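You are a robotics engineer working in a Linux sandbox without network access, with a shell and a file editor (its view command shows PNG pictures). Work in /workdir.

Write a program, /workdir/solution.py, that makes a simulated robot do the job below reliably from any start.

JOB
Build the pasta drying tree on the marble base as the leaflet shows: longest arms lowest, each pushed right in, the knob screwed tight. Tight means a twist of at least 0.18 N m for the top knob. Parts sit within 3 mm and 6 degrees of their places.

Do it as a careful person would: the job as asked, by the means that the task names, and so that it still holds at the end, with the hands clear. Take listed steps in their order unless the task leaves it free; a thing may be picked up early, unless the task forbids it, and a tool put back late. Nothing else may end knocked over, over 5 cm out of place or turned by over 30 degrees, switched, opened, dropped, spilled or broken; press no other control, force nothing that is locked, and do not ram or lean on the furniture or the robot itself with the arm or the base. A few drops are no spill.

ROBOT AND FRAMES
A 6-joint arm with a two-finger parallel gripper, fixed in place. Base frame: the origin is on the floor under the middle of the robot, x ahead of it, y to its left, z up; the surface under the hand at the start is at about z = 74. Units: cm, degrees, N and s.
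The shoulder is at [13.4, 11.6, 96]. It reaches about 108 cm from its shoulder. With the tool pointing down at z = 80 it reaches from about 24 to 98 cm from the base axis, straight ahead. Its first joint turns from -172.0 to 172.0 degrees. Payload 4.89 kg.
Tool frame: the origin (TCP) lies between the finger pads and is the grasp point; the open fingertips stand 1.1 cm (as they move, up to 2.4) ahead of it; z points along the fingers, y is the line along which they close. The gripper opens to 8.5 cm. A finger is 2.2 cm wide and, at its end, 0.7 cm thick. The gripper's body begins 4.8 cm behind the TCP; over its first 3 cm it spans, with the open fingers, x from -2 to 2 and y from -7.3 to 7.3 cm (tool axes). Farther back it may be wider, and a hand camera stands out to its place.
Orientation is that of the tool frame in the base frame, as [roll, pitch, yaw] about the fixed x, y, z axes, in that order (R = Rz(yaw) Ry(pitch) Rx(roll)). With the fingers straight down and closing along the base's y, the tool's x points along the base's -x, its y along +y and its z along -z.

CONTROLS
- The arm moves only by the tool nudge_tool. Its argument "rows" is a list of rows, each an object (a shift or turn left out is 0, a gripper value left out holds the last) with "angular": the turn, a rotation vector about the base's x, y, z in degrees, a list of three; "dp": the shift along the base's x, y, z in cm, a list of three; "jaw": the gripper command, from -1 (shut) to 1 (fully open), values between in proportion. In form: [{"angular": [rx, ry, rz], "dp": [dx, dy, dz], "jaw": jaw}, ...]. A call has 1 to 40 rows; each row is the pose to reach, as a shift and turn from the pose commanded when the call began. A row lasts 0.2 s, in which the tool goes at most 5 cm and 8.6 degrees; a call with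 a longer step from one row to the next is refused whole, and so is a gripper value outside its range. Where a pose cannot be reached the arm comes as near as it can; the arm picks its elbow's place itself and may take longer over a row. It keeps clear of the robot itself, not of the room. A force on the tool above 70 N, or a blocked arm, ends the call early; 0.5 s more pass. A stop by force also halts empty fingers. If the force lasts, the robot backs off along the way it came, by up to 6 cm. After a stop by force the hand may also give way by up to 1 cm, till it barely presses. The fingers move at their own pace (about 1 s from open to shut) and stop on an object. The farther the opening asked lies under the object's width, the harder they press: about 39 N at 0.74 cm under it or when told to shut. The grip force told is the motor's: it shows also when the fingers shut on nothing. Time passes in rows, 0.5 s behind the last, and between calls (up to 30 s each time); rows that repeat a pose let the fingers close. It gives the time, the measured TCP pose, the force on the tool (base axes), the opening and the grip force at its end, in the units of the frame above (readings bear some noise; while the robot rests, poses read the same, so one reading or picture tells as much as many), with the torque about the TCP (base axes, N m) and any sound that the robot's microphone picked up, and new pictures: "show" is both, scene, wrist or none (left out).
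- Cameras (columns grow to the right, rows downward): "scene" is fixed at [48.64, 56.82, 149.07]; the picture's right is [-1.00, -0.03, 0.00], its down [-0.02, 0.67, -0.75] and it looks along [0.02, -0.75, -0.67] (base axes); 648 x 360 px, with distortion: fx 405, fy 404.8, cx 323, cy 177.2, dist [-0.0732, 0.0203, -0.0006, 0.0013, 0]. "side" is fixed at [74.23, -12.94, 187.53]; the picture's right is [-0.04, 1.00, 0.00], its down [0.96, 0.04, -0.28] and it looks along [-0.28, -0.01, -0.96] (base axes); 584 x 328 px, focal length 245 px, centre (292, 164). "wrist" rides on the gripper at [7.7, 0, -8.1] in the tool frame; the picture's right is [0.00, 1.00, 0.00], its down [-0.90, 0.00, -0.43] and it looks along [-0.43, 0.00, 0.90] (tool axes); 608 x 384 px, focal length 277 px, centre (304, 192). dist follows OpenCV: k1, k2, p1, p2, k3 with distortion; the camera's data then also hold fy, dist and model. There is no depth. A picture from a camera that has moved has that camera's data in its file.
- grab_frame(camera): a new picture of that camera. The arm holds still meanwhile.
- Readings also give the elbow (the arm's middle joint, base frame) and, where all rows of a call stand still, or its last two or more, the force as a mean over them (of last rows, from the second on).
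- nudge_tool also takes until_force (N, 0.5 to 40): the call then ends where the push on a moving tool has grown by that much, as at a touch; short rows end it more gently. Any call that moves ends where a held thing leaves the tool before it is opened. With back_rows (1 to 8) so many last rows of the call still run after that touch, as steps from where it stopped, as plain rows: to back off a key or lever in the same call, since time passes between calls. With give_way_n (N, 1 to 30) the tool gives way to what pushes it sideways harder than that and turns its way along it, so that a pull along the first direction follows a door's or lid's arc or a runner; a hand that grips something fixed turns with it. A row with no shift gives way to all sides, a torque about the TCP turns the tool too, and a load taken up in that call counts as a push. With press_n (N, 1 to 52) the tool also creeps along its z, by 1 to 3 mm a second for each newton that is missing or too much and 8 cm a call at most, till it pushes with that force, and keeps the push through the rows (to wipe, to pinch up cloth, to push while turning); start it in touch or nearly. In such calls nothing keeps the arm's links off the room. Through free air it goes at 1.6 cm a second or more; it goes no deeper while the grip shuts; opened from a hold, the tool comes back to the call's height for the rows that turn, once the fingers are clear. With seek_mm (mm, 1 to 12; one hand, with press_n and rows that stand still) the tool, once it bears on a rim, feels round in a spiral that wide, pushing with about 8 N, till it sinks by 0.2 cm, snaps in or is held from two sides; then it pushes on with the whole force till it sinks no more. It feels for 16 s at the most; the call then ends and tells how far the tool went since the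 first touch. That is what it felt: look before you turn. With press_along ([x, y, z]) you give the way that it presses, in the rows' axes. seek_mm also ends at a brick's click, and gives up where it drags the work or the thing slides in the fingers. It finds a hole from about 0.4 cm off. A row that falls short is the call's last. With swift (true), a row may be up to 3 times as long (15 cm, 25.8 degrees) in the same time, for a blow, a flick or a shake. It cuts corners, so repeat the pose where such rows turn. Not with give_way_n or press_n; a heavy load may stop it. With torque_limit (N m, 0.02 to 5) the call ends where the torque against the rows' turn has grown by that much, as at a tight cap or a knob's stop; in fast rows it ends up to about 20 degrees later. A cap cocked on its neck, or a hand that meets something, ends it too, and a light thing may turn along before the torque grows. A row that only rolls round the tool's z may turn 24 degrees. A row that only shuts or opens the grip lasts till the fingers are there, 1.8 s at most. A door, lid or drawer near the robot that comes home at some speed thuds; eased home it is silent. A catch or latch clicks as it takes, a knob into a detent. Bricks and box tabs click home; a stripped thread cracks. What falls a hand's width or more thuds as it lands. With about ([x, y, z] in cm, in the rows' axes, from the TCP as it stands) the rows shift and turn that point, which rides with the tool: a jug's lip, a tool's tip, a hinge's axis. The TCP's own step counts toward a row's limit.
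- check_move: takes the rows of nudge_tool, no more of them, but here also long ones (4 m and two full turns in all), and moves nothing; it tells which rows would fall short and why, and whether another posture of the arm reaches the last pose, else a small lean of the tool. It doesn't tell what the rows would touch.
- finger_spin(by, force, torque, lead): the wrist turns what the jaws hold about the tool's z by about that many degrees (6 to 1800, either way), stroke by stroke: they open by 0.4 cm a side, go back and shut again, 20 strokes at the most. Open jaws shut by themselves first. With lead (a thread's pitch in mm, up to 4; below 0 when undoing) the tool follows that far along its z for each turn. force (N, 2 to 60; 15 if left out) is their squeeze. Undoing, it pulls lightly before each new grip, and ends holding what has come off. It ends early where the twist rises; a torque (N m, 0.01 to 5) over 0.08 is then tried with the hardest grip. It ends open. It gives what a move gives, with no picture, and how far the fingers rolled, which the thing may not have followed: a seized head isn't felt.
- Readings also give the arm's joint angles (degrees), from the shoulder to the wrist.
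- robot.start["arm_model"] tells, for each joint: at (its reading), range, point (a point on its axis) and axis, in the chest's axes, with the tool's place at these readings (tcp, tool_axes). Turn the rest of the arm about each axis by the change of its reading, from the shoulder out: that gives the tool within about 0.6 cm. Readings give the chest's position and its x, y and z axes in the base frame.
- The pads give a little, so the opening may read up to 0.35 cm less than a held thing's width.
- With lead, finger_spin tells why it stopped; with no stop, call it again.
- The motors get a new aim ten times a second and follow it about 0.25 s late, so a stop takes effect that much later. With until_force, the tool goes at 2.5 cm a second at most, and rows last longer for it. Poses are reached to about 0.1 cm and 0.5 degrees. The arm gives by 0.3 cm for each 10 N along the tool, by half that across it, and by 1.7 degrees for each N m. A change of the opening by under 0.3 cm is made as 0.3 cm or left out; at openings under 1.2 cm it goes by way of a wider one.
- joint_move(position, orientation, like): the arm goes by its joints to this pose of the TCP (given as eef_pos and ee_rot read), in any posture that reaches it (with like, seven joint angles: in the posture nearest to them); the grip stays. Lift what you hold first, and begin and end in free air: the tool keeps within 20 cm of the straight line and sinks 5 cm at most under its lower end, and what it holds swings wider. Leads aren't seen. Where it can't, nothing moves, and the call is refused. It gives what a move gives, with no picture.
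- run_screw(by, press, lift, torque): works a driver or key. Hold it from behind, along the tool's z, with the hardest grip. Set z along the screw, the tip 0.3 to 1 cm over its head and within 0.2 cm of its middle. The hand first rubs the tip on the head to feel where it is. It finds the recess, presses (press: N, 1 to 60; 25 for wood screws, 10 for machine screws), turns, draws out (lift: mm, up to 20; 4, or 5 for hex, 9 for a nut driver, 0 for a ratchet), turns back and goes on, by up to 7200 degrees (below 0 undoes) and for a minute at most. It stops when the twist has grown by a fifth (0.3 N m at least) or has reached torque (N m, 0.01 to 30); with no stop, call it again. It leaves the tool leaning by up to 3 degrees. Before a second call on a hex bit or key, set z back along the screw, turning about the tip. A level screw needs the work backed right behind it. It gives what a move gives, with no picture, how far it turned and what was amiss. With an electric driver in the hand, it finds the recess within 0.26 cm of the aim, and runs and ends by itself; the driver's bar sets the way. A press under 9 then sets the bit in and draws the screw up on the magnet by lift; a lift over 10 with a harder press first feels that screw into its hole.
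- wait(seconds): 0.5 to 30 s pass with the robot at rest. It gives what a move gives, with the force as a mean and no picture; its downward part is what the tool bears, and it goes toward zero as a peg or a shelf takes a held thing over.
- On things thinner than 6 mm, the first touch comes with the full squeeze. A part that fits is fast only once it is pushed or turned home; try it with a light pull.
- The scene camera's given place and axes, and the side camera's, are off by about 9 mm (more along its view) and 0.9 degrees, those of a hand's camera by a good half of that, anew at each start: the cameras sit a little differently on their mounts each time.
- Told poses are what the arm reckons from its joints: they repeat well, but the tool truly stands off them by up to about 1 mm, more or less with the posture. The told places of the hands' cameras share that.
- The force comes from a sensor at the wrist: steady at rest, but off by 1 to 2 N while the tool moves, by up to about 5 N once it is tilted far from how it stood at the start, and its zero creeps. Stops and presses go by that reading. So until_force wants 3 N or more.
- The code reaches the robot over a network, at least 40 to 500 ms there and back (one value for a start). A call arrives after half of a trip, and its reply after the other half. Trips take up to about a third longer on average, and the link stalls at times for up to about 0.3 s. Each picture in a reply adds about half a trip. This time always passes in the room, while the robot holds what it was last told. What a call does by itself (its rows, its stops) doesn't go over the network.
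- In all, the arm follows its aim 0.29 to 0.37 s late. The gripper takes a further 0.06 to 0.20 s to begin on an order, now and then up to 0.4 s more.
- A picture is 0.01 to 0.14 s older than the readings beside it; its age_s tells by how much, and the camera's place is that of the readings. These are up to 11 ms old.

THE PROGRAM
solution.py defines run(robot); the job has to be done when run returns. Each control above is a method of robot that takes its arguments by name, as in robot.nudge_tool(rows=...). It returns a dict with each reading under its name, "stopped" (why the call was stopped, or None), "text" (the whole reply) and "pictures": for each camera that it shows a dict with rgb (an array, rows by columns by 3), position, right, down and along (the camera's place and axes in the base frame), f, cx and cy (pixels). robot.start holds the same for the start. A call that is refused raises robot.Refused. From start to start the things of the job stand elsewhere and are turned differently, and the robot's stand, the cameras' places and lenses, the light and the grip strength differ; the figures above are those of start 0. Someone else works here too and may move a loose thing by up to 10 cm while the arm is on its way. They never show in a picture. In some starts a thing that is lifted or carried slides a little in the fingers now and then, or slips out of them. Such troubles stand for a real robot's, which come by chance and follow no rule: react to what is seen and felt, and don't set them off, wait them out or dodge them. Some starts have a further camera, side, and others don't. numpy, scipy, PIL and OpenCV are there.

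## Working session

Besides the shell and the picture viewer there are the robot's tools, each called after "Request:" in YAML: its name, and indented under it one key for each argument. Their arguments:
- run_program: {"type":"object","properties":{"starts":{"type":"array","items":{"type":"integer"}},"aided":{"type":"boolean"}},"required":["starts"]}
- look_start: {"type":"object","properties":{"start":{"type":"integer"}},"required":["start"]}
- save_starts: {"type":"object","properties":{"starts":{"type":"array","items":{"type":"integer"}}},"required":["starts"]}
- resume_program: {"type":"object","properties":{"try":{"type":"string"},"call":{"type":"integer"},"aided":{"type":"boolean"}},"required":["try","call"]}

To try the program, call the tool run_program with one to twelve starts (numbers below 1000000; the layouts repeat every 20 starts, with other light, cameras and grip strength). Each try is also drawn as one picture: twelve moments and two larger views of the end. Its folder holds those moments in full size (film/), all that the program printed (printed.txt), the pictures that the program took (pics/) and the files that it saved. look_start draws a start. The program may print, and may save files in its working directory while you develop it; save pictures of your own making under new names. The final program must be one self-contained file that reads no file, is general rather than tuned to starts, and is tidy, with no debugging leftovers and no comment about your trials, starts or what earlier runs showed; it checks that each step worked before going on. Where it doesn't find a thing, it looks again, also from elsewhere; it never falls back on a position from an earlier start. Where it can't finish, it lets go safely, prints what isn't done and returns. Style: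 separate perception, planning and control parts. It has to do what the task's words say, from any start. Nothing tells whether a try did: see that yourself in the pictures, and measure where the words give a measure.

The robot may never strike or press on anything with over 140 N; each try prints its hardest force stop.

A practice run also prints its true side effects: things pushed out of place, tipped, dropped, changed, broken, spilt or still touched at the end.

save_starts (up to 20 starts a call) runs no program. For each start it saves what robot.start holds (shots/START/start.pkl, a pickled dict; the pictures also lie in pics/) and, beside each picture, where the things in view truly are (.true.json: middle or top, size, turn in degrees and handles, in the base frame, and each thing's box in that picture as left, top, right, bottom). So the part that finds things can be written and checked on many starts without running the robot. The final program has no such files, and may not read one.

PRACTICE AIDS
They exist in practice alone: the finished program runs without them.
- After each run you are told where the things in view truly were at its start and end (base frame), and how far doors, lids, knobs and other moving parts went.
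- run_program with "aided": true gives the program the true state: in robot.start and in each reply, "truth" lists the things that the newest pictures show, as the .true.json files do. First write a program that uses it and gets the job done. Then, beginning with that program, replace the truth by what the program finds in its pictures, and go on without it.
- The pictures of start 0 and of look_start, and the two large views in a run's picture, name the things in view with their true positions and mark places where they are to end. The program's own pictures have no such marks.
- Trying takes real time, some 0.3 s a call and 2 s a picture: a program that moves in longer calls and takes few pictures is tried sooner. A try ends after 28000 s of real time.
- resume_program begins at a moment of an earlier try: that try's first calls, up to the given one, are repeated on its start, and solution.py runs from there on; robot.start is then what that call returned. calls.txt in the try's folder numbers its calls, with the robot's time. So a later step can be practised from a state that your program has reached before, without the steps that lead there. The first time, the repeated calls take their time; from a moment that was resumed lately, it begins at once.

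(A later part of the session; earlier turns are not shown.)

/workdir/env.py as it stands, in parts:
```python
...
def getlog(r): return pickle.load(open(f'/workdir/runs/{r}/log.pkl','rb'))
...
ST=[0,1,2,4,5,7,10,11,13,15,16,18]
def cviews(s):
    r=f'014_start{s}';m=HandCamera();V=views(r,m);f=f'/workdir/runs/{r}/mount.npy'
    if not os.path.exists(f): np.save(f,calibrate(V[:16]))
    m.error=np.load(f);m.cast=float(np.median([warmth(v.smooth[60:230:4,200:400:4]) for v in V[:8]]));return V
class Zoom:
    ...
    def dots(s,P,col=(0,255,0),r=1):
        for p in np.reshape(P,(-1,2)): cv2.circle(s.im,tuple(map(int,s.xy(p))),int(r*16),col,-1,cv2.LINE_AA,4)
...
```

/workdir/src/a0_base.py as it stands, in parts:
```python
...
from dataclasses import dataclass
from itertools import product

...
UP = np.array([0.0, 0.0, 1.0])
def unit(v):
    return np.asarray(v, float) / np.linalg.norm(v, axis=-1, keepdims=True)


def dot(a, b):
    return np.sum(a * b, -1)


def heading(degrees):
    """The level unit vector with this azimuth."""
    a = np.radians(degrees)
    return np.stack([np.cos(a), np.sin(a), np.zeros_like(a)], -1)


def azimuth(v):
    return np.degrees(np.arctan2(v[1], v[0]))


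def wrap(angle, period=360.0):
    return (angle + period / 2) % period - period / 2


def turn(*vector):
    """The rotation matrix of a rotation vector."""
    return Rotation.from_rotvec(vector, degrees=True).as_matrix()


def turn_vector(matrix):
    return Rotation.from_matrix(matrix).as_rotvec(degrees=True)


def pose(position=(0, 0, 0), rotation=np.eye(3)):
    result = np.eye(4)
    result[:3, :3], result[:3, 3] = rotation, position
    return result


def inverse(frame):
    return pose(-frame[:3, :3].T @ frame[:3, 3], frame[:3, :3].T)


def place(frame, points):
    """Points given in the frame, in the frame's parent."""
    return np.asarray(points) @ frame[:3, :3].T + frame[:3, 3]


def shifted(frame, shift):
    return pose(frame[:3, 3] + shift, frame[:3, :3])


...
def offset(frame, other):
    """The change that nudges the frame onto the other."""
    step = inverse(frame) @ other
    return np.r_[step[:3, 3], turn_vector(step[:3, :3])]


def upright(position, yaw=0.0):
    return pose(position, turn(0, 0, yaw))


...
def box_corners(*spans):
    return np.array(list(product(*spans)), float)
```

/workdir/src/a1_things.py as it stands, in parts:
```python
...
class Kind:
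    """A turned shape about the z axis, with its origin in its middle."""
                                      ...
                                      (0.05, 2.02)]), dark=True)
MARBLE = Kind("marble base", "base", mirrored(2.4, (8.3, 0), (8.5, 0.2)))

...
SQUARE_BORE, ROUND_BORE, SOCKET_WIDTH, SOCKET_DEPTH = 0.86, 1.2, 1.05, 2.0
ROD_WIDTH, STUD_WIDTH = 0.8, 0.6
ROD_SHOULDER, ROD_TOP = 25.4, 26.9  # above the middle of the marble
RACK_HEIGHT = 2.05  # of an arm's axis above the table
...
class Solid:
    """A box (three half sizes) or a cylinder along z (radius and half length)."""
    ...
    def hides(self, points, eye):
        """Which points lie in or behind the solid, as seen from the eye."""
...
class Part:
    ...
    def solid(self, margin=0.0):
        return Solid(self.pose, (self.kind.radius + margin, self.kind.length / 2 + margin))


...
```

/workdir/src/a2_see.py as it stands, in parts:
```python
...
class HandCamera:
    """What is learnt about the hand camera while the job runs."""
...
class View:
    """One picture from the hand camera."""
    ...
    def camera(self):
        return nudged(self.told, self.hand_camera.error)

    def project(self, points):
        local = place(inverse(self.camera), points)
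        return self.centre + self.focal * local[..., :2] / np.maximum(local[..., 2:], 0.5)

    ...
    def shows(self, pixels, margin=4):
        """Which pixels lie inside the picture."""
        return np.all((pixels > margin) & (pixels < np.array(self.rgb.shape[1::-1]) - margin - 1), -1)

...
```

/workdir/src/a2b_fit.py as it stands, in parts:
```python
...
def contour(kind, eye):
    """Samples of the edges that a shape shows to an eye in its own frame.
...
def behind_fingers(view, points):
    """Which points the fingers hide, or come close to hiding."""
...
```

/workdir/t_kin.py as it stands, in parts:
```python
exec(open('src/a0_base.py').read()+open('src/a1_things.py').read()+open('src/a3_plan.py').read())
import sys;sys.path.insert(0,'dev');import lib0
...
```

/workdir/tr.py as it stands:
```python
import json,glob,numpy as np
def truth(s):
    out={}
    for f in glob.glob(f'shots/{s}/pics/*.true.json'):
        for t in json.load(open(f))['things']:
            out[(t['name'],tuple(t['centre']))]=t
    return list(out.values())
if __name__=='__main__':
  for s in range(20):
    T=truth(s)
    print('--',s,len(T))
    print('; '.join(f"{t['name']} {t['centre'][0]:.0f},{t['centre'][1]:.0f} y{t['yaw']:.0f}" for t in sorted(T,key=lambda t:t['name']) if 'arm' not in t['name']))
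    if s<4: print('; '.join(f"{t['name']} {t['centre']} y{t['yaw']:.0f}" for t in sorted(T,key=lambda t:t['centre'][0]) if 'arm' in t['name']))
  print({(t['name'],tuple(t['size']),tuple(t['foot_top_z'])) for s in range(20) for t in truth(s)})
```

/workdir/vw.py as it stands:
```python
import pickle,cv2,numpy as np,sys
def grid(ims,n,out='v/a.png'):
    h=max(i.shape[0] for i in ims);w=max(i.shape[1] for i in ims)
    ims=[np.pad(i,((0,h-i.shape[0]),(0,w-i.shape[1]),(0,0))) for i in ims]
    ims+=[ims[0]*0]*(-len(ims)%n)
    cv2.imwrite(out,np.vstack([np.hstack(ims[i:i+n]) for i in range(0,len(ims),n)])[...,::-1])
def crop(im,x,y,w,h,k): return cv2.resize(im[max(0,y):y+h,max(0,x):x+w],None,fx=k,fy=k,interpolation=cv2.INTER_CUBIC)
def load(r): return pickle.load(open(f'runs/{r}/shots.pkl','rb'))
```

View /workdir/v/a.png

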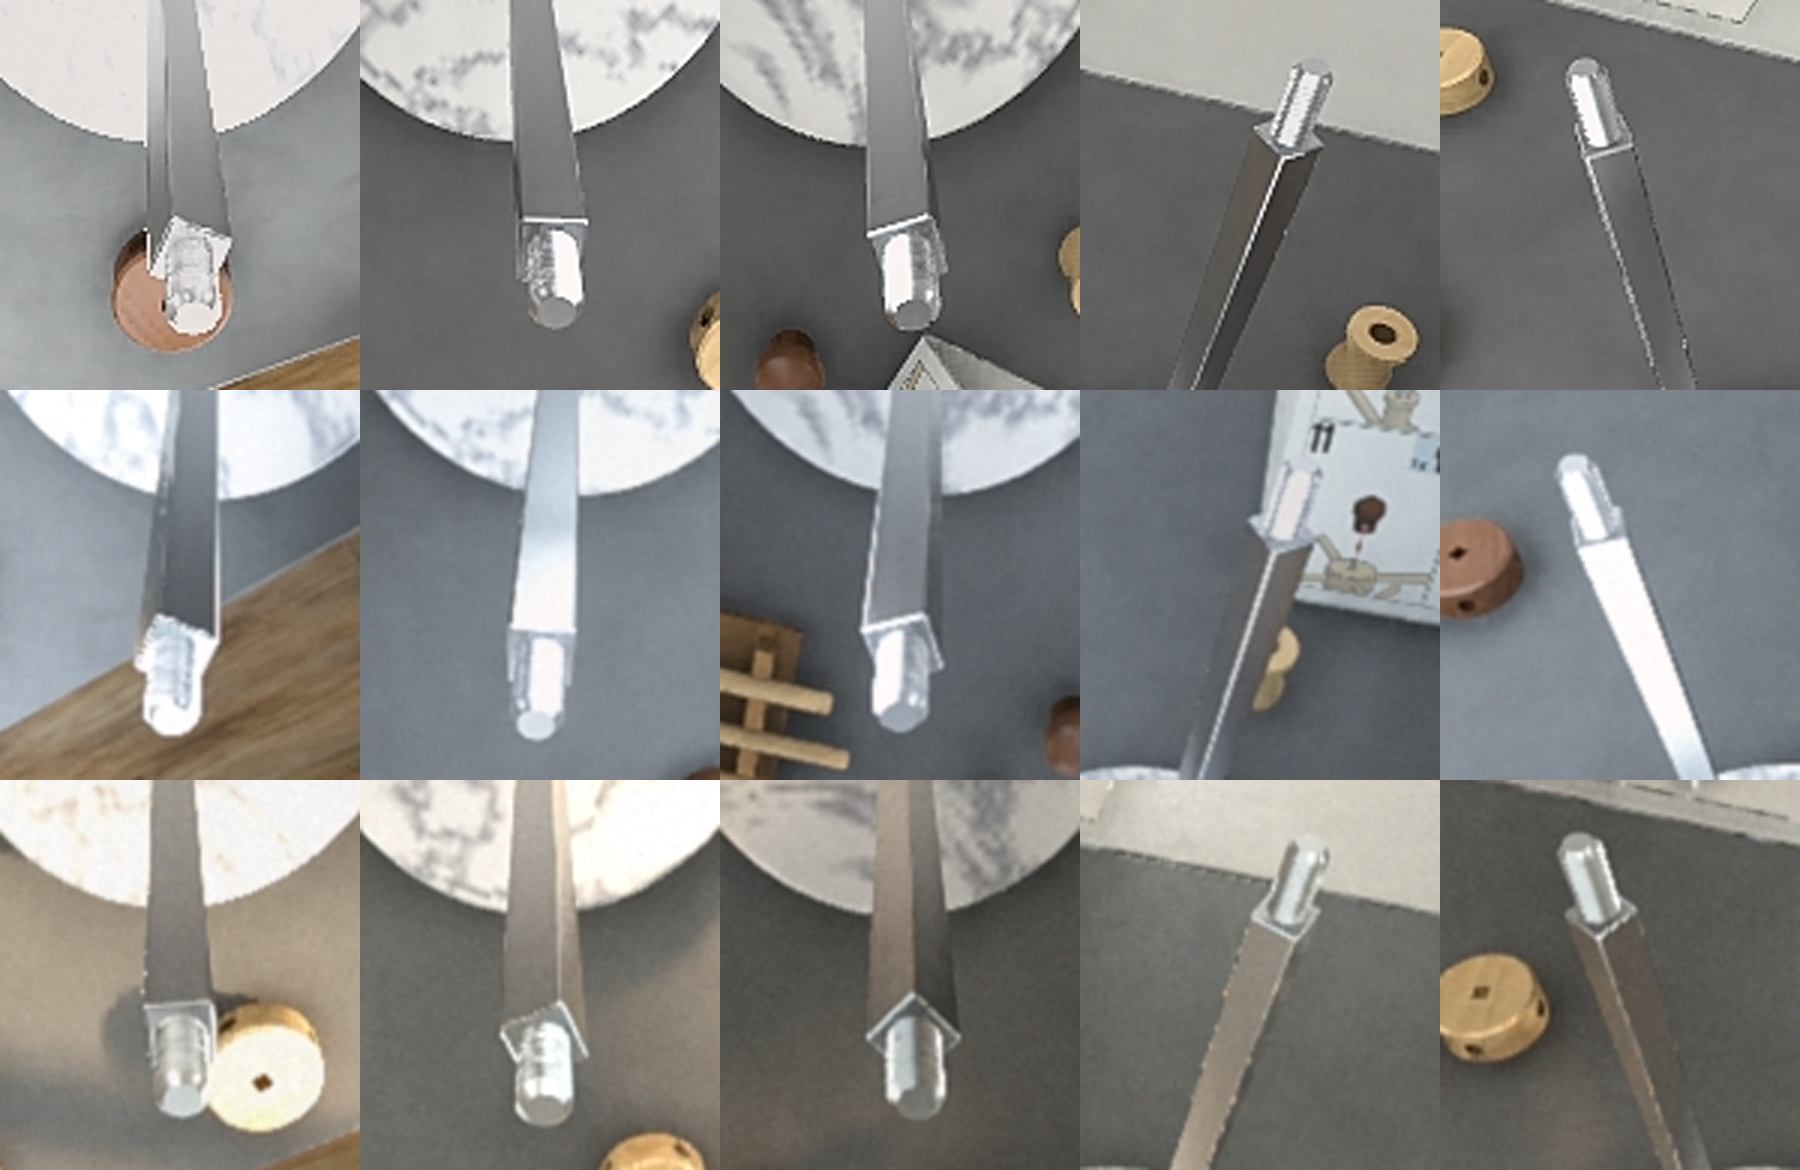

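```bash
cd /workdir && python - <<'E'
s=open('src/a1_things.py').read()
s=s.replace('''MARBLE = Kind(''','''STUD = Kind("stud", "base", np.array([(0.3, -0.75), (0.3, 0.55), (0.26, 0.68), (0.17, 0.75)]))
MARBLE = Kind(''')
s=s.replace("ROD_WIDTH, STUD_WIDTH = 0.8, 0.6","ROD_WIDTH = 0.8")
open('src/a1_things.py','w').write(s)
E
cat > src/a2bb_rod.py <<'E'


# ---- The rod: its frame lies on its shoulder, with x across two of its faces ----

def rod_contour(eye):
    """Rows of point and tangent on the edges that the top of the rod shows to an eye in its frame."""
    faces = heading(np.arange(0, 360, 90))
    found = []
    for face, onward in zip(faces, np.roll(faces, -1, 0)):
        half = ROD_WIDTH / 2 - 0.01
        found += [np.r_[half * face + share * onward, onward] for share in np.linspace(-0.33, 0.33, 8)]
        if max(eye @ face, eye @ onward) > half:
            found += [np.r_[half * (face + onward) - depth * UP, UP] for depth in np.linspace(0.15, 3.5, 14)]
    found = np.array(found)
    stud = pose(STUD.length / 2 * UP)
    found = found[~Solid(stud, (STUD.radius + 0.04, STUD.length / 2)).hides(found[:, :3], eye)]
    outline = contour(STUD, eye - stud[:3, 3])[:, :6] + np.r_[stud[:3, 3], 0, 0, 0]
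    return np.r_[found, outline[outline[:, 2] > 0.4]]


def edge_energy(view):
    """The products of the picture's slopes, xx, xy and yy, blurred so that a thin line counts as one edge."""
    dx, dy = (cv2.Sobel(view.smooth, -1, *order, scale=1 / 8) for order in ((1, 0), (0, 1)))
    return cv2.GaussianBlur(np.dstack([dot(dx, dx), dot(dx, dy), dot(dy, dy)]), (0, 0), 0.8)


def fit_rod(guess, views, reach, turns, held=None):
    """The rod's frame within reach of the guess and one of these turns from it, and how clearly it shows.

    Held is a solid in the tool frame that may hide it."""
    energies = [edge_energy(view) for view in views]

    def scores(frame, shifts):
        total, count = 0, 1e-9
        for view, energy in zip(views, energies):
            eye = view.camera[:3, 3]
            samples = rod_contour(place(inverse(frame), eye))
            points = place(frame, samples[:, :3])
            seen = view.shows(view.project(points)) & ~behind_fingers(view, points)
            if held:
                seen &= ~Solid(view.tool @ held.frame, held.half).hides(points, eye)
            if seen.any():
                points, tangents = points[seen], samples[seen, 3:] @ frame[:3, :3].T
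                x, y = unit(view.project(points + 0.01 * tangents) - view.project(points)).T
                sampled = cv2.remap(energy, np.float32(view.project(points + shifts[:, None])), None, cv2.INTER_LINEAR)
                across = dot(sampled, np.c_[y * y, -2 * x * y, x * x])
                total, count = total + np.log1p(np.maximum(across, 0) / 30).sum(1), count + seen.sum()
        return total / count + np.zeros(len(shifts))

    frame, best = guess, 0.0
    steps = np.arange(-2, 2.1)
    for across, up, yaws in [(np.arange(-reach, reach + 0.01, 0.04), [-0.08, 0, 0.08], turns),
                             (0.02 * steps, 0.03 * steps, 1.5 * steps * (len(turns) > 1)),
                             (0.007 * steps, 0.01 * steps, 0.5 * steps * (len(turns) > 1))]:
        shifts = box_corners(across, across, up)
        frames = [frame @ upright((0, 0, 0), yaw) for yaw in np.unique(yaws)]
        table = np.array([scores(each, shifts) for each in frames])
        which, shift = np.unravel_index(table.argmax(), table.shape)
        frame, best = shifted(frames[which], shifts[shift]), table.max()
    return frame, best - scores(frame, 1.2 * heading(np.arange(0, 360, 45))).mean()
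E
cat > t.py <<'E'
from env import *
S=pickle.load(open('v/scene.pkl','rb'))
ims=[];out={}
for s in ST:
    V=cviews(s);m=fit(MARBLE,S[s][0],V[:8],(1,1,.05,.1,.1,.1)).pose
    tb=[x for x in truth(s) if 'base' in x['name']][0]
    t0=time.time()
    r,q=fit_rod(upright(m[:3,3]+ROD_SHOULDER*UP),V[8:14],.5,np.arange(0,90,4))
    t1=time.time()-t0
    r2,q2=fit_rod(r,V[14:16],.2,[0]);ra,_=fit_rod(r,V[8:14:2],.2,np.arange(-8,9,4));rb,_=fit_rod(r,V[9:14:2],.2,np.arange(-8,9,4))
    print(s,r[:3,3]-tb['centre']-UP*12.6,round(wrap(azimuth(r[:3,0])-tb['yaw']-45,90),1),round(q,2),'|',(r2-r)[:3,3],round(q2,2),'|',offset(ra,rb)[[0,1,2,5]],round(t1,1))
    out[s]=r
    if s in (0,5,15):
      for v in [V[i] for i in (8,10,12,14,15)]:
        z=Zoom(v,v.project(place(r,UP*0)),70,80,5);z.dots(v.project(place(r,rod_contour(place(inverse(r),v.camera[:3,3]))[:,:3])),(255,0,0),1.5);ims.append(z.im)
grid(ims,5);pickle.dump(out,open('v/rods.pkl','wb'))
E
python t.py
```

```text
0 [-0.035  0.013 -0.005] -3.0 2.36 | [ 0.    -0.027  0.   ] 2.28 | [0.007 0.    0.03  0.   ] 2.6
1 [0.052 0.107 0.019] -3.0 2.57 | [ 0.033 -0.033 -0.02 ] 2.31 | [-0.01  -0.012  0.01  -1.5  ] 2.3
2 [0.013 0.096 0.015] -0.5 2.36 | [ 0.026 -0.046 -0.06 ] 1.94 | [ 0.033 -0.007  0.    -1.   ] 2.3
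4 [0.019 0.006 0.014] -2.5 2.49 | [ 0.053 -0.06  -0.06 ] 2.35 | [-0.01   0.028  0.04  -0.5  ] 2.3
5 [ 0.056 -0.02   0.082] -1.0 2.64 | [-0.034 -0.013 -0.06 ] 2.35 | [0.001 0.028 0.01  2.   ] 2.4
7 [0.052 0.043 0.09 ] 0.5 2.41 | [ 0.    -0.007 -0.06 ] 2.67 | [-0.012 -0.016  0.    -4.   ] 2.3
10 [-0.019 -0.005  0.005] -1.5 2.56 | [ 0.007 -0.067 -0.06 ] 2.47 | [0.015 0.004 0.05  0.5  ] 2.3
11 [0.006 0.018 0.004] -4.0 2.68 | [ 0.02  -0.053  0.   ] 2.76 | [ 0.028 -0.039  0.08   1.5  ] 2.3
13 [-0.1   -0.02  -0.008] 0.0 2.16 | [-0.027 -0.04  -0.11 ] 1.97 | [ 0.002 -0.007  0.01   8.5  ] 2.3
15 [ 0.004  0.013 -0.048] -4.0 2.39 | [-0.02 -0.04  0.01] 1.83 | [-0.024  0.03  -0.01  -3.5  ] 2.3
16 [-0.018 -0.028 -0.014] -2.0 2.14 | [ 0.007  0.013 -0.01 ] 1.99 | [ 0.001  0.026  0.04  -3.5  ] 2.4
18 [-0.015 -0.033  0.108] 0.0 2.5 | [-0.02  -0.033 -0.07 ] 1.78 | [-0.019 -0.009  0.07  -1.   ] 2.4
```

View /workdir/v/a.png

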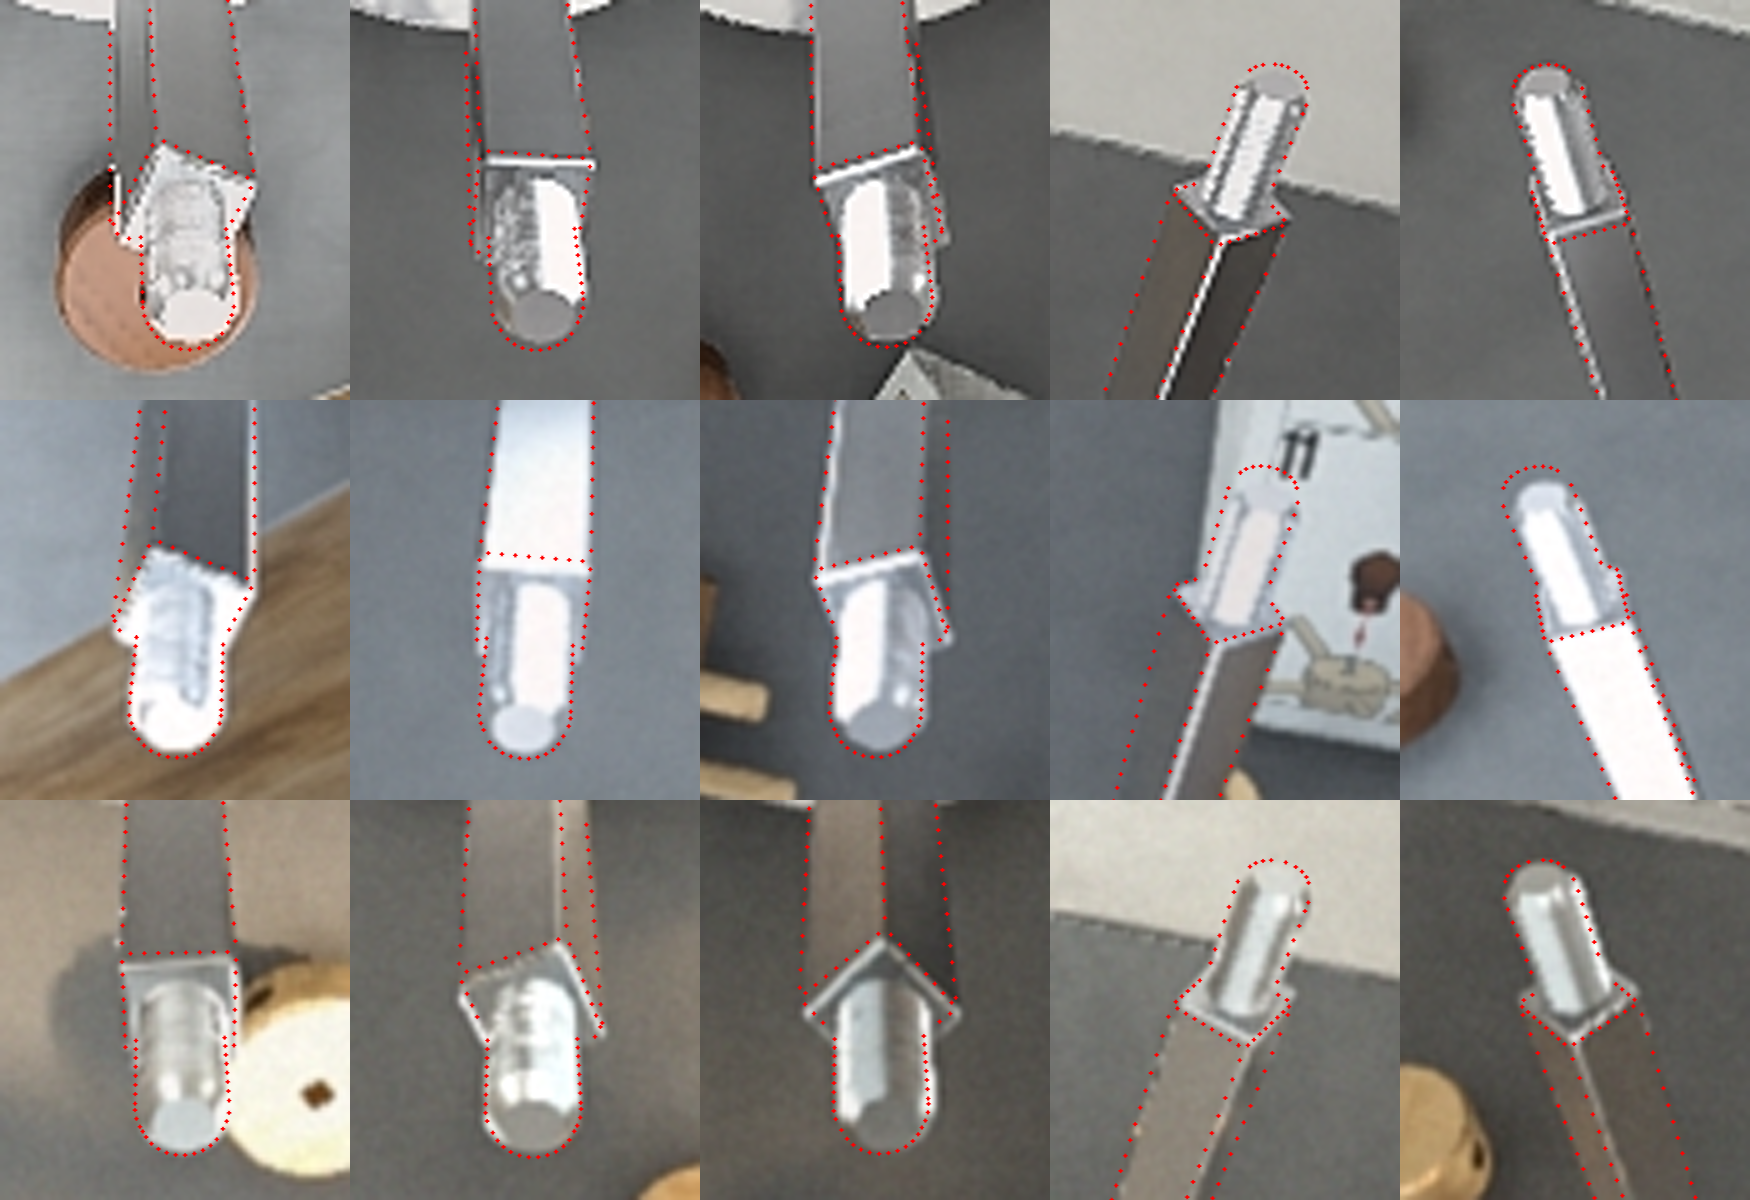

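```bash
cd /workdir && cat > t.py <<'E'
from env import *
R=pickle.load(open('v/rods.pkl','rb'))
D=[]
for s in ST:
    V=cviews(s);tb=[x for x in truth(s) if 'base' in x['name']][0]
    r=upright(R[s][:3,3],tb['yaw']+45)
    D+=[(s,v,edge_energy(v),r) for v in V[8:16]]
print([ [x for x in truth(s) if 'base' in x['name']][0]['yaw'] for s in ST])
def cont(eye,half=.39,hl=.39,H=1.5,rs=.3,rt=.17,ch=.2,parts='slt'):
    faces = heading(np.arange(0, 360, 90));found=[]
    for face, onward in zip(faces, np.roll(faces, -1, 0)):
        if 's' in parts: found += [np.r_[half * face + share * onward, onward] for share in np.linspace(-0.33, 0.33, 8)]
        if max(eye @ face, eye @ onward) > half and 'l' in parts:
            found += [np.r_[hl * (face + onward) - depth * UP, UP] for depth in np.linspace(0.15, 3.5, 14)]
    found=np.array(found);stud=pose(H/2*UP)
    found = found[~Solid(stud, (.34,H/2)).hides(found[:, :3], eye)]
    if 't' not in parts: return found
    K=Kind("stud", "base", np.array([(rs, -H/2), (rs, H/2-ch), (rt+(rs-rt)*.7, H/2-ch*.35), (rt,H/2)]))
    o = contour(K, eye - stud[:3, 3])[:, :6] + np.r_[stud[:3, 3], 0, 0, 0]
    return np.r_[found, o[o[:, 2] > 0.4]]
sh=box_corners(*[np.arange(-3,3.1,.25)]*2)
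def sc(v,E,fr,**k):
    S=cont(place(inverse(fr),v.camera[:3,3]),**k);P=place(fr,S[:,:3]);T=S[:,3:]@fr[:3,:3].T
    p=v.project(P);x,y=unit(v.project(P+.01*T)-p).T
    a=dot(cv2.remap(E,np.float32(p+sh[:,None]),None,cv2.INTER_LINEAR),np.c_[y*y,-2*x*y,x*x])
    return np.log1p(np.maximum(a,0)/30).mean(1).max()
base=dict(half=.39,hl=.39,H=1.5,rs=.3,rt=.17,ch=.2)
for k,vals in dict(H=(1.3,1.35,1.4,1.45,1.5),half=(.35,.37,.39,.41),hl=(.36,.38,.39,.4,.42),rs=(.24,.26,.28,.3),rt=(.1,.14,.17,.2),ch=(.1,.15,.2,.3)).items():
    q=[np.mean([sc(v,E,r,**{**base,k:x}) for s,v,E,r in D]) for x in vals];base[k]=vals[np.argmax(q)];print(k,base[k],np.array(q))
ys=np.arange(-10,10.1,1)
for parts in ('slt','sl','s','l'):
    Q=np.array([[sc(v,E,r@upright((0,0,0),y),parts=parts,**base) for y in ys] for s,v,E,r in D]).reshape(12,8,-1)
    print(parts,ys[Q[:,:6].sum(1).argmax(1)],ys[Q.sum(1).argmax(1)],np.median(np.abs(ys[Q.argmax(2)]),0))
E
time python t.py
```

```text
[-136.0, 149.0, -135.0, -123.0, -146.0, 33.0, -29.0, 46.0, -141.0, -113.0, 47.0, -141.0]
H 1.35 [3.346 3.359 3.344 3.312 3.264]
half 0.41 [3.303 3.335 3.359 3.361]
hl 0.38 [3.327 3.363 3.361 3.343 3.264]
rs 0.3 [3.201 3.269 3.328 3.363]
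rt 0.1 [3.363 3.363 3.363 3.359]
ch 0.2 [3.348 3.363 3.363 3.338]
slt [ 0. -1.  0.  1. -1.  1.  0. -1. -2.  0.  0.  1.] [ 0. -1. -1.  1. -1.  0.  1. -2. -3.  1.  0.  0.] [2.5 1.  4.  3.  1.  3.5 3.5 4.5]
sl [-1.  0.  0.  0. -1.  0.  1. -2. -3.  0.  0.  1.] [-1. -1.  0.  0.  0.  0.  1. -2. -3.  2.  0.  1.] [2.5 1.  4.  3.  2.5 3.  2.5 5.5]
s [ 0.  0.  1.  0. -1.  0.  1. -1.  1. -3.  0.  0.] [-1. -1.  1.  0. -1.  0.  1. -1. -1. -1.  0.  0.] [1.  1.5 1.  1.  1.  1.  1.5 2. ]
l [ 4. -3.  0. -2. -1.  5.  0. -1. -4. -1.  0.  1.] [ 4. -3.  1. -3.  0. -1.  1. -3. -5.  1.  0.  1.] [2.5 2.  2.5 5.  3.  9.  5.5 5.5]
real	0m28.828s
user	0m28.382s
sys	0m0.549s
```

```bash
cd /workdir && python - <<'E'
s=open('src/a1_things.py').read()
s=s.replace("[(0.3, -0.75), (0.3, 0.55), (0.26, 0.68), (0.17, 0.75)]","[(0.3, -0.69), (0.3, 0.5), (0.25, 0.62), (0.15, 0.69)]")
s=s.replace("ROD_SHOULDER, ROD_TOP = 25.4, 26.9  # above the middle of the marble","ROD_SHOULDER = 25.4  # above the middle of the marble")
open('src/a1_things.py','w').write(s)
E
cat > src/a2bb_rod.py <<'E'


# ---- The rod: its frame lies on its shoulder, with x across two of its faces ----

def rod_contour(eye):
    """Rows of point and tangent on the edges that the top of the rod shows to an eye in its frame."""
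    faces, half = heading(np.arange(0, 360, 90)), ROD_WIDTH / 2
    found = []
    for face, onward in zip(faces, np.roll(faces, -1, 0)):
        found += [np.r_[half * face + share * onward, onward] for share in np.linspace(-0.35, 0.35, 20)]
        if max(eye @ face, eye @ onward) > half:
            found += [np.r_[0.96 * half * (face + onward) - depth * UP, UP] for depth in np.linspace(0.2, 3.5, 7)]
    found, middle = np.array(found), STUD.length / 2 * UP
    found = found[~Part(STUD, pose(middle)).solid(0.04).hides(found[:, :3], eye)]
    outline = contour(STUD, eye - middle)[:, :6] + np.r_[middle, 0, 0, 0]
    return np.r_[found, outline[outline[:, 2] > 0.4]]


def rod_scores(view, frame, shifts, held):
    """How well the picture's edges fit the rod, for each shift in pixels; None if too little of it is in view."""
    eye = view.camera[:3, 3]
    samples = rod_contour(place(inverse(frame), eye))
    points = place(frame, samples[:, :3])
    seen = view.shows(view.project(points)) & ~behind_fingers(view, points)
    if held:
        seen &= ~Solid(view.tool @ held.frame, held.half).hides(points, eye)
    if seen.mean() < 0.6:
        return np.zeros(len(shifts))
    pixels = view.project(points[seen])
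    x, y = unit(view.project(points[seen] + 0.01 * samples[seen, 3:] @ frame[:3, :3].T) - pixels).T
    energy = cv2.remap(view.edge_energy, np.float32(pixels + shifts[:, None]), None, cv2.INTER_LINEAR)
    return np.log1p(np.maximum(dot(energy, np.c_[y * y, -2 * x * y, x * x]), 0) / 30).mean(1)


def fit_rod(guess, views, reach, turns=(0,), held=None):
    """The rod's frame, within reach of the guess and at about one of these turns from it; None if it isn't there.

    Held is a solid in the tool frame that may hide it."""
    def pixel_shifts(view, frame, shifts):
        return view.project(frame[:3, 3] + shifts) - view.project(frame[:3, 3])

    across = np.arange(-reach, reach + 0.01, 0.04)
    shifts, frames = box_corners(across, across, (-0.08, 0, 0.08)), [guess @ upright(0, yaw) for yaw in turns]
    table = np.array([sum(rod_scores(view, frame, pixel_shifts(view, frame, shifts), held) for view in views)
                      for frame in frames])
    which, shift = np.unravel_index(table.argmax(), table.shape)
    rough = shifted(frames[which], shifts[shift])

    shifts = box_corners(*[np.arange(-3, 3.1, 0.2)] * 2)
    frames = [rough @ upright(0, yaw) for yaw in (np.arange(-8, 8.1, 0.5) if len(turns) > 1 else [0])]
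    table = np.array([[rod_scores(view, frame, shifts, held) for view in views] for frame in frames])
    which = table.max(2).sum(1).argmax()
    aside = [rod_scores(view, frames[which], 12 * heading(np.arange(0, 360, 20))[:, :2], held).mean() for view in views]
    clear = [(view, shifts[scores.argmax()]) for view, scores, ground in zip(views, table[which], aside)
             if scores.max() > ground + 1.0]
    if len(clear) < max(len(views) / 2, min(len(views), 2)):
        return None
    move = least_squares(lambda d: np.concatenate([pixel_shifts(view, rough, d) - seen for view, seen in clear] + [d]),
                         np.zeros(3), loss="soft_l1", diff_step=1e-3).x
    return shifted(frames[which], move)
E
python - <<'E'
s=open('/workdir/src/a2_see.py').read()
s=s.replace('''    def project(self, points):''','''    @cached_property
    def edge_energy(self):
        """The products of the picture's slopes, xx, xy and yy, blurred so that a thin line counts as one edge."""
        dx, dy = (cv2.Sobel(self.smooth, -1, *order, scale=1 / 8) for order in ((1, 0), (0, 1)))
        return cv2.GaussianBlur(np.dstack([dot(dx, dx), dot(dx, dy), dot(dy, dy)]), (0, 0), 0.8)

    def project(self, points):''')
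open('/workdir/src/a2_see.py','w').write(s)
s=open('/workdir/src/a0_base.py').read()
s=s.replace("from itertools","from functools import cached_property\nfrom itertools")
open('/workdir/src/a0_base.py','w').write(s)
s=open('/workdir/src/a2bb_rod.py').read()
s=s.replace(', diff_step=1e-3','').replace("; None if too little of it is in view","; 0 if too little of it is in view")
open('/workdir/src/a2bb_rod.py','w').write(s)
E
cat > t.py <<'E'
from env import *
S=pickle.load(open('v/scene.pkl','rb'))
ims=[];out={}
for s in ST:
    V=cviews(s);m=fit(MARBLE,S[s][0],V[:8],(1,1,.05,.1,.1,.1)).pose
    tb=[x for x in truth(s) if 'base' in x['name']][0]
    t0=time.time()
    r=fit_rod(upright(m[:3,3]+ROD_SHOULDER*UP),V[8:14],.5,np.arange(0,90,5))
    t1=time.time()-t0
    r2=fit_rod(r,V[14:16],.2);ra=fit_rod(r,V[8:14:2],.2,np.arange(-8,9,4));rb=fit_rod(r,V[9:14:2],.2,np.arange(-8,9,4))
    print(s,r[:3,3]-tb['centre']-UP*12.6,round(wrap(azimuth(r[:3,0])-tb['yaw']-45,90),1),'|',(r2-r)[:3,3],'|',offset(ra,rb)[[0,1,2,5]],round(t1,1),fit_rod(shifted(r,[2,1,0]),V[14:16],.4) is None,fit_rod(shifted(r,[1,0,0]),V[8:14],.4) is None)
    out[s]=r
pickle.dump(out,open('v/rods.pkl','wb'))
E
python t.py
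```

```text
0 [-0.035  0.017  0.091] 1.0 | [-0.024 -0.003 -0.009] | [-0.002 -0.014  0.006 -3.   ] 2.5 True True
1 [0.057 0.112 0.118] 0.5 | [ 0.01  -0.011 -0.007] | [-0.011 -0.013  0.017 -1.   ] 2.5 True True
2 [0.012 0.095 0.123] 1.0 | [ 0.007 -0.043 -0.075] | [0.018 0.032 0.003 0.5  ] 2.4 True True
4 [0.024 0.01  0.105] -2.0 | [ 0.042 -0.036 -0.1  ] | [-0.001 -0.016 -0.003 -2.5  ] 2.4 True True
5 [ 0.058 -0.014  0.184] 0.5 | [-0.052 -0.016 -0.094] | [-0.004  0.037 -0.021  4.   ] 2.4 True True
7 [0.063 0.041 0.202] 0.5 | [-0.078  0.007  0.008] | [ 0.006 -0.01  -0.01  -1.5  ] 2.4 True True
10 [-0.015 -0.009  0.109] 0.5 | [-0.032 -0.037 -0.044] | [-0.004 -0.016  0.046  0.   ] 2.5 True True
11 [0.026 0.013 0.127] -0.5 | [-0.014 -0.019 -0.026] | [ 0.038 -0.032  0.07   3.   ] 2.5 True True
13 [-0.102 -0.015  0.069] -0.5 | [-0.056 -0.023 -0.094] | [-0.001  0.007 -0.007  3.   ] 2.6 True True
15 [-0.006  0.004  0.068] -1.0 | [-0.    -0.019 -0.051] | [-0.031  0.007  0.044 -5.5  ] 2.7 True True
16 [-0.024 -0.027  0.091] 1.0 | [ 0.002  0.03  -0.047] | [0.001 0.016 0.049 0.   ] 2.5 True True
18 [-0.012 -0.046  0.229] 0.0 | [-0.029 -0.005 -0.085] | [ 0.016 -0.003 -0.005  0.   ] 2.6 True True
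```

```bash
cd /workdir && sed -i 's/ROD_SHOULDER = 25.4 /ROD_SHOULDER = 25.5 /' src/a1_things.py && cat > t.py <<'E'
from env import *
for s in (0,5):
    L=getlog(f'014_start{s}');r=L[0][2]
    P=pose(r['eef_pos'],Rotation.from_euler('xyz',r['ee_rot'],degrees=True).as_matrix())
    for n,k,x in L[1:]:
        w=k['rows'][-1];P=pose(P[:3,3]+w.get('dp',0),turn(*w.get('angular',(0,0,0)))@P[:3,:3])
        if x.get('pictures'):
            v=View(x['pictures']['wrist'],HandCamera(),8);print(s,round(x['time_s'],1),v.tool[:3,3]-P[:3,3],turn_vector(v.tool[:3,:3]@P[:3,:3].T),np.array(x['force']))
print(L[-1][2]['text'][:900])
E
python t.py
```

```text
0 6.4 [ 0.012 -0.007  0.015] [-0.083  0.174  0.016] [-1.   0.9  0.1]
0 9.7 [-0.009 -0.05   0.001] [-0.039  0.039  0.252] [-1.3  1.4 -0.2]
0 13.4 [ 0.014 -0.013 -0.015] [0.09  0.217 0.18 ] [-0.8  1.1  0. ]
0 16.8 [ 0.078 -0.043  0.016] [0.134 0.214 0.144] [-0.1  0.6  0.1]
0 26.6 [ 0.025 -0.017  0.012] [ 0.046 -0.141 -0.041] [0.1 0.3 0. ]
0 30.1 [ 0.015 -0.019 -0.006] [ 0.14  -0.147  0.035] [-0.7 -0.2  0.2]
0 33.9 [ 0.014 -0.009  0.014] [ 0.032 -0.042  0.126] [-0.2  0.4 -0.3]
0 37.2 [ 0.035 -0.021 -0.035] [-0.229 -0.036 -0.081] [-0.9  0.2  0.6]
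0 48.2 [ 0.043 -0.05  -0.032] [ 0.035 -0.116 -0.082] [ 0.8 -2.   0.1]
0 52.0 [-0.034 -0.042 -0.006] [-0.123  0.125  0.069] [ 0.  -0.9  0.3]
0 55.8 [-0.016 -0.002  0.007] [ 0.208 -0.044  0.267] [-0.6  0.7 -0.3]
0 59.5 [0.029 0.043 0.045] [-0.116 -0.254  0.063] [-1.3  1.7 -0.2]
0 63.3 [0.028 0.021 0.011] [ 0.01  -0.257  0.006] [-0.7  1.1  0.4]
0 67.1 [ 0.052 -0.011 -0.032] [0.057 0.107 0.186] [ 0.3 -0.1  0.4]
0 75.4 [-0.04   0.022 -0.074] [ 0.057 -0.169 -0.054] [-2.3  2.  -0.6]
0 81.1 [-0.011  0.018  0.018] [ 0.055  0.104 -0.038] [-2.5  2.4 -1. ]
0 86.1 [-0.026  0.053 -0.019] [-0.041  0.177 -0.022] [-1.5  1.9 -1.7]
5 6.0 [ 0.001 -0.006 -0.02 ] [ 0.048 -0.084 -0.163] [ 0.  -0.3  0.7]
5 9.3 [-0.003 -0.035 -0.028] [ 0.249  0.016 -0.236] [-1.3  0.8 -0.6]
5 12.9 [ 0.031 -0.042 -0.026] [0.098 0.154 0.056] [ 0.8 -0.7  0.8]
5 15.9 [ 0.007  0.028 -0.03 ] [0.018 0.107 0.074] [ 0.7 -1.2  0.7]
5 24.8 [-0.013 -0.019  0.032] [0.142 0.278 0.131] [-1.4  1.3 -0.6]
5 27.8 [-0.003 -0.053 -0.016] [ 0.145  0.233 -0.25 ] [-1.4  0.6 -0.6]
5 31.3 [-0.04  -0.03   0.004] [ 0.251  0.14  -0.122] [-0.6  0.8 -0.3]
5 34.1 [ 0.013 -0.024 -0.01 ] [-0.014  0.054  0.042] [-1.2  0.5 -0.8]
5 44.3 [-0.011 -0.038 -0.037] [-0.128  0.204 -0.118] [-0.1  0.2  0. ]
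5 47.7 [ 0.001 -0.071 -0.007] [-0.223  0.164  0.142] [-1.8  1.3 -1.3]
5 51.1 [ 0.002 -0.006 -0.037] [-0.032  0.248  0.164] [-1.7  1.  -0.7]
5 54.6 [-0.017 -0.02   0.007] [-0.103 -0.131 -0.172] [-0.1  0.2 -0.1]
5 58.0 [ 0.036 -0.004 -0.004] [ 0.037  0.095 -0.17 ] [ 1.3 -1.1  1.1]
5 61.4 [-0.017 -0.039  0.031] [ 0.022  0.131 -0.064] [ 1.8 -1.3  1. ]
5 69.1 [-0.068  0.02  -0.032] [ 0.033  0.315 -0.216] [-1.1  1.1 -0.4]
5 74.1 [-0.066  0.015 -0.023] [-0.127  0.119  0.052] [-1.   1.1 -0.9]
5 78.6 [-0.     0.016 -0.007] [ 0.217  0.11  -0.117] [-1.2  1.2 -1.2]
time_s: 78.6
eef_pos: [51.37, -32.42, 107.05]
ee_rot: [-179.3, -59.9, -32.1]
force: [-1.2, 1.2, -1.2]
mean force: [-1.22, 1.13, -1.31]
torque: [-0.14, -0.2, 0.0]
grip_width: 0.0
grasp_force: 31.6
joint angles: [-60.6, -1.5, 0.0, 136.3, 191.2, 65.0, 164.7]
elbow: [6.1, 1.32, 138.49]
joints allow a turn about the tool's z of: [10.0, -340.0]
chest position: [-0.01, 0.01, 96.0]
chest axes: [[1.0, 0.0, 0.0], [0.0, 1.0, 0.0], [0.0, 0.0, 1.0]]
```

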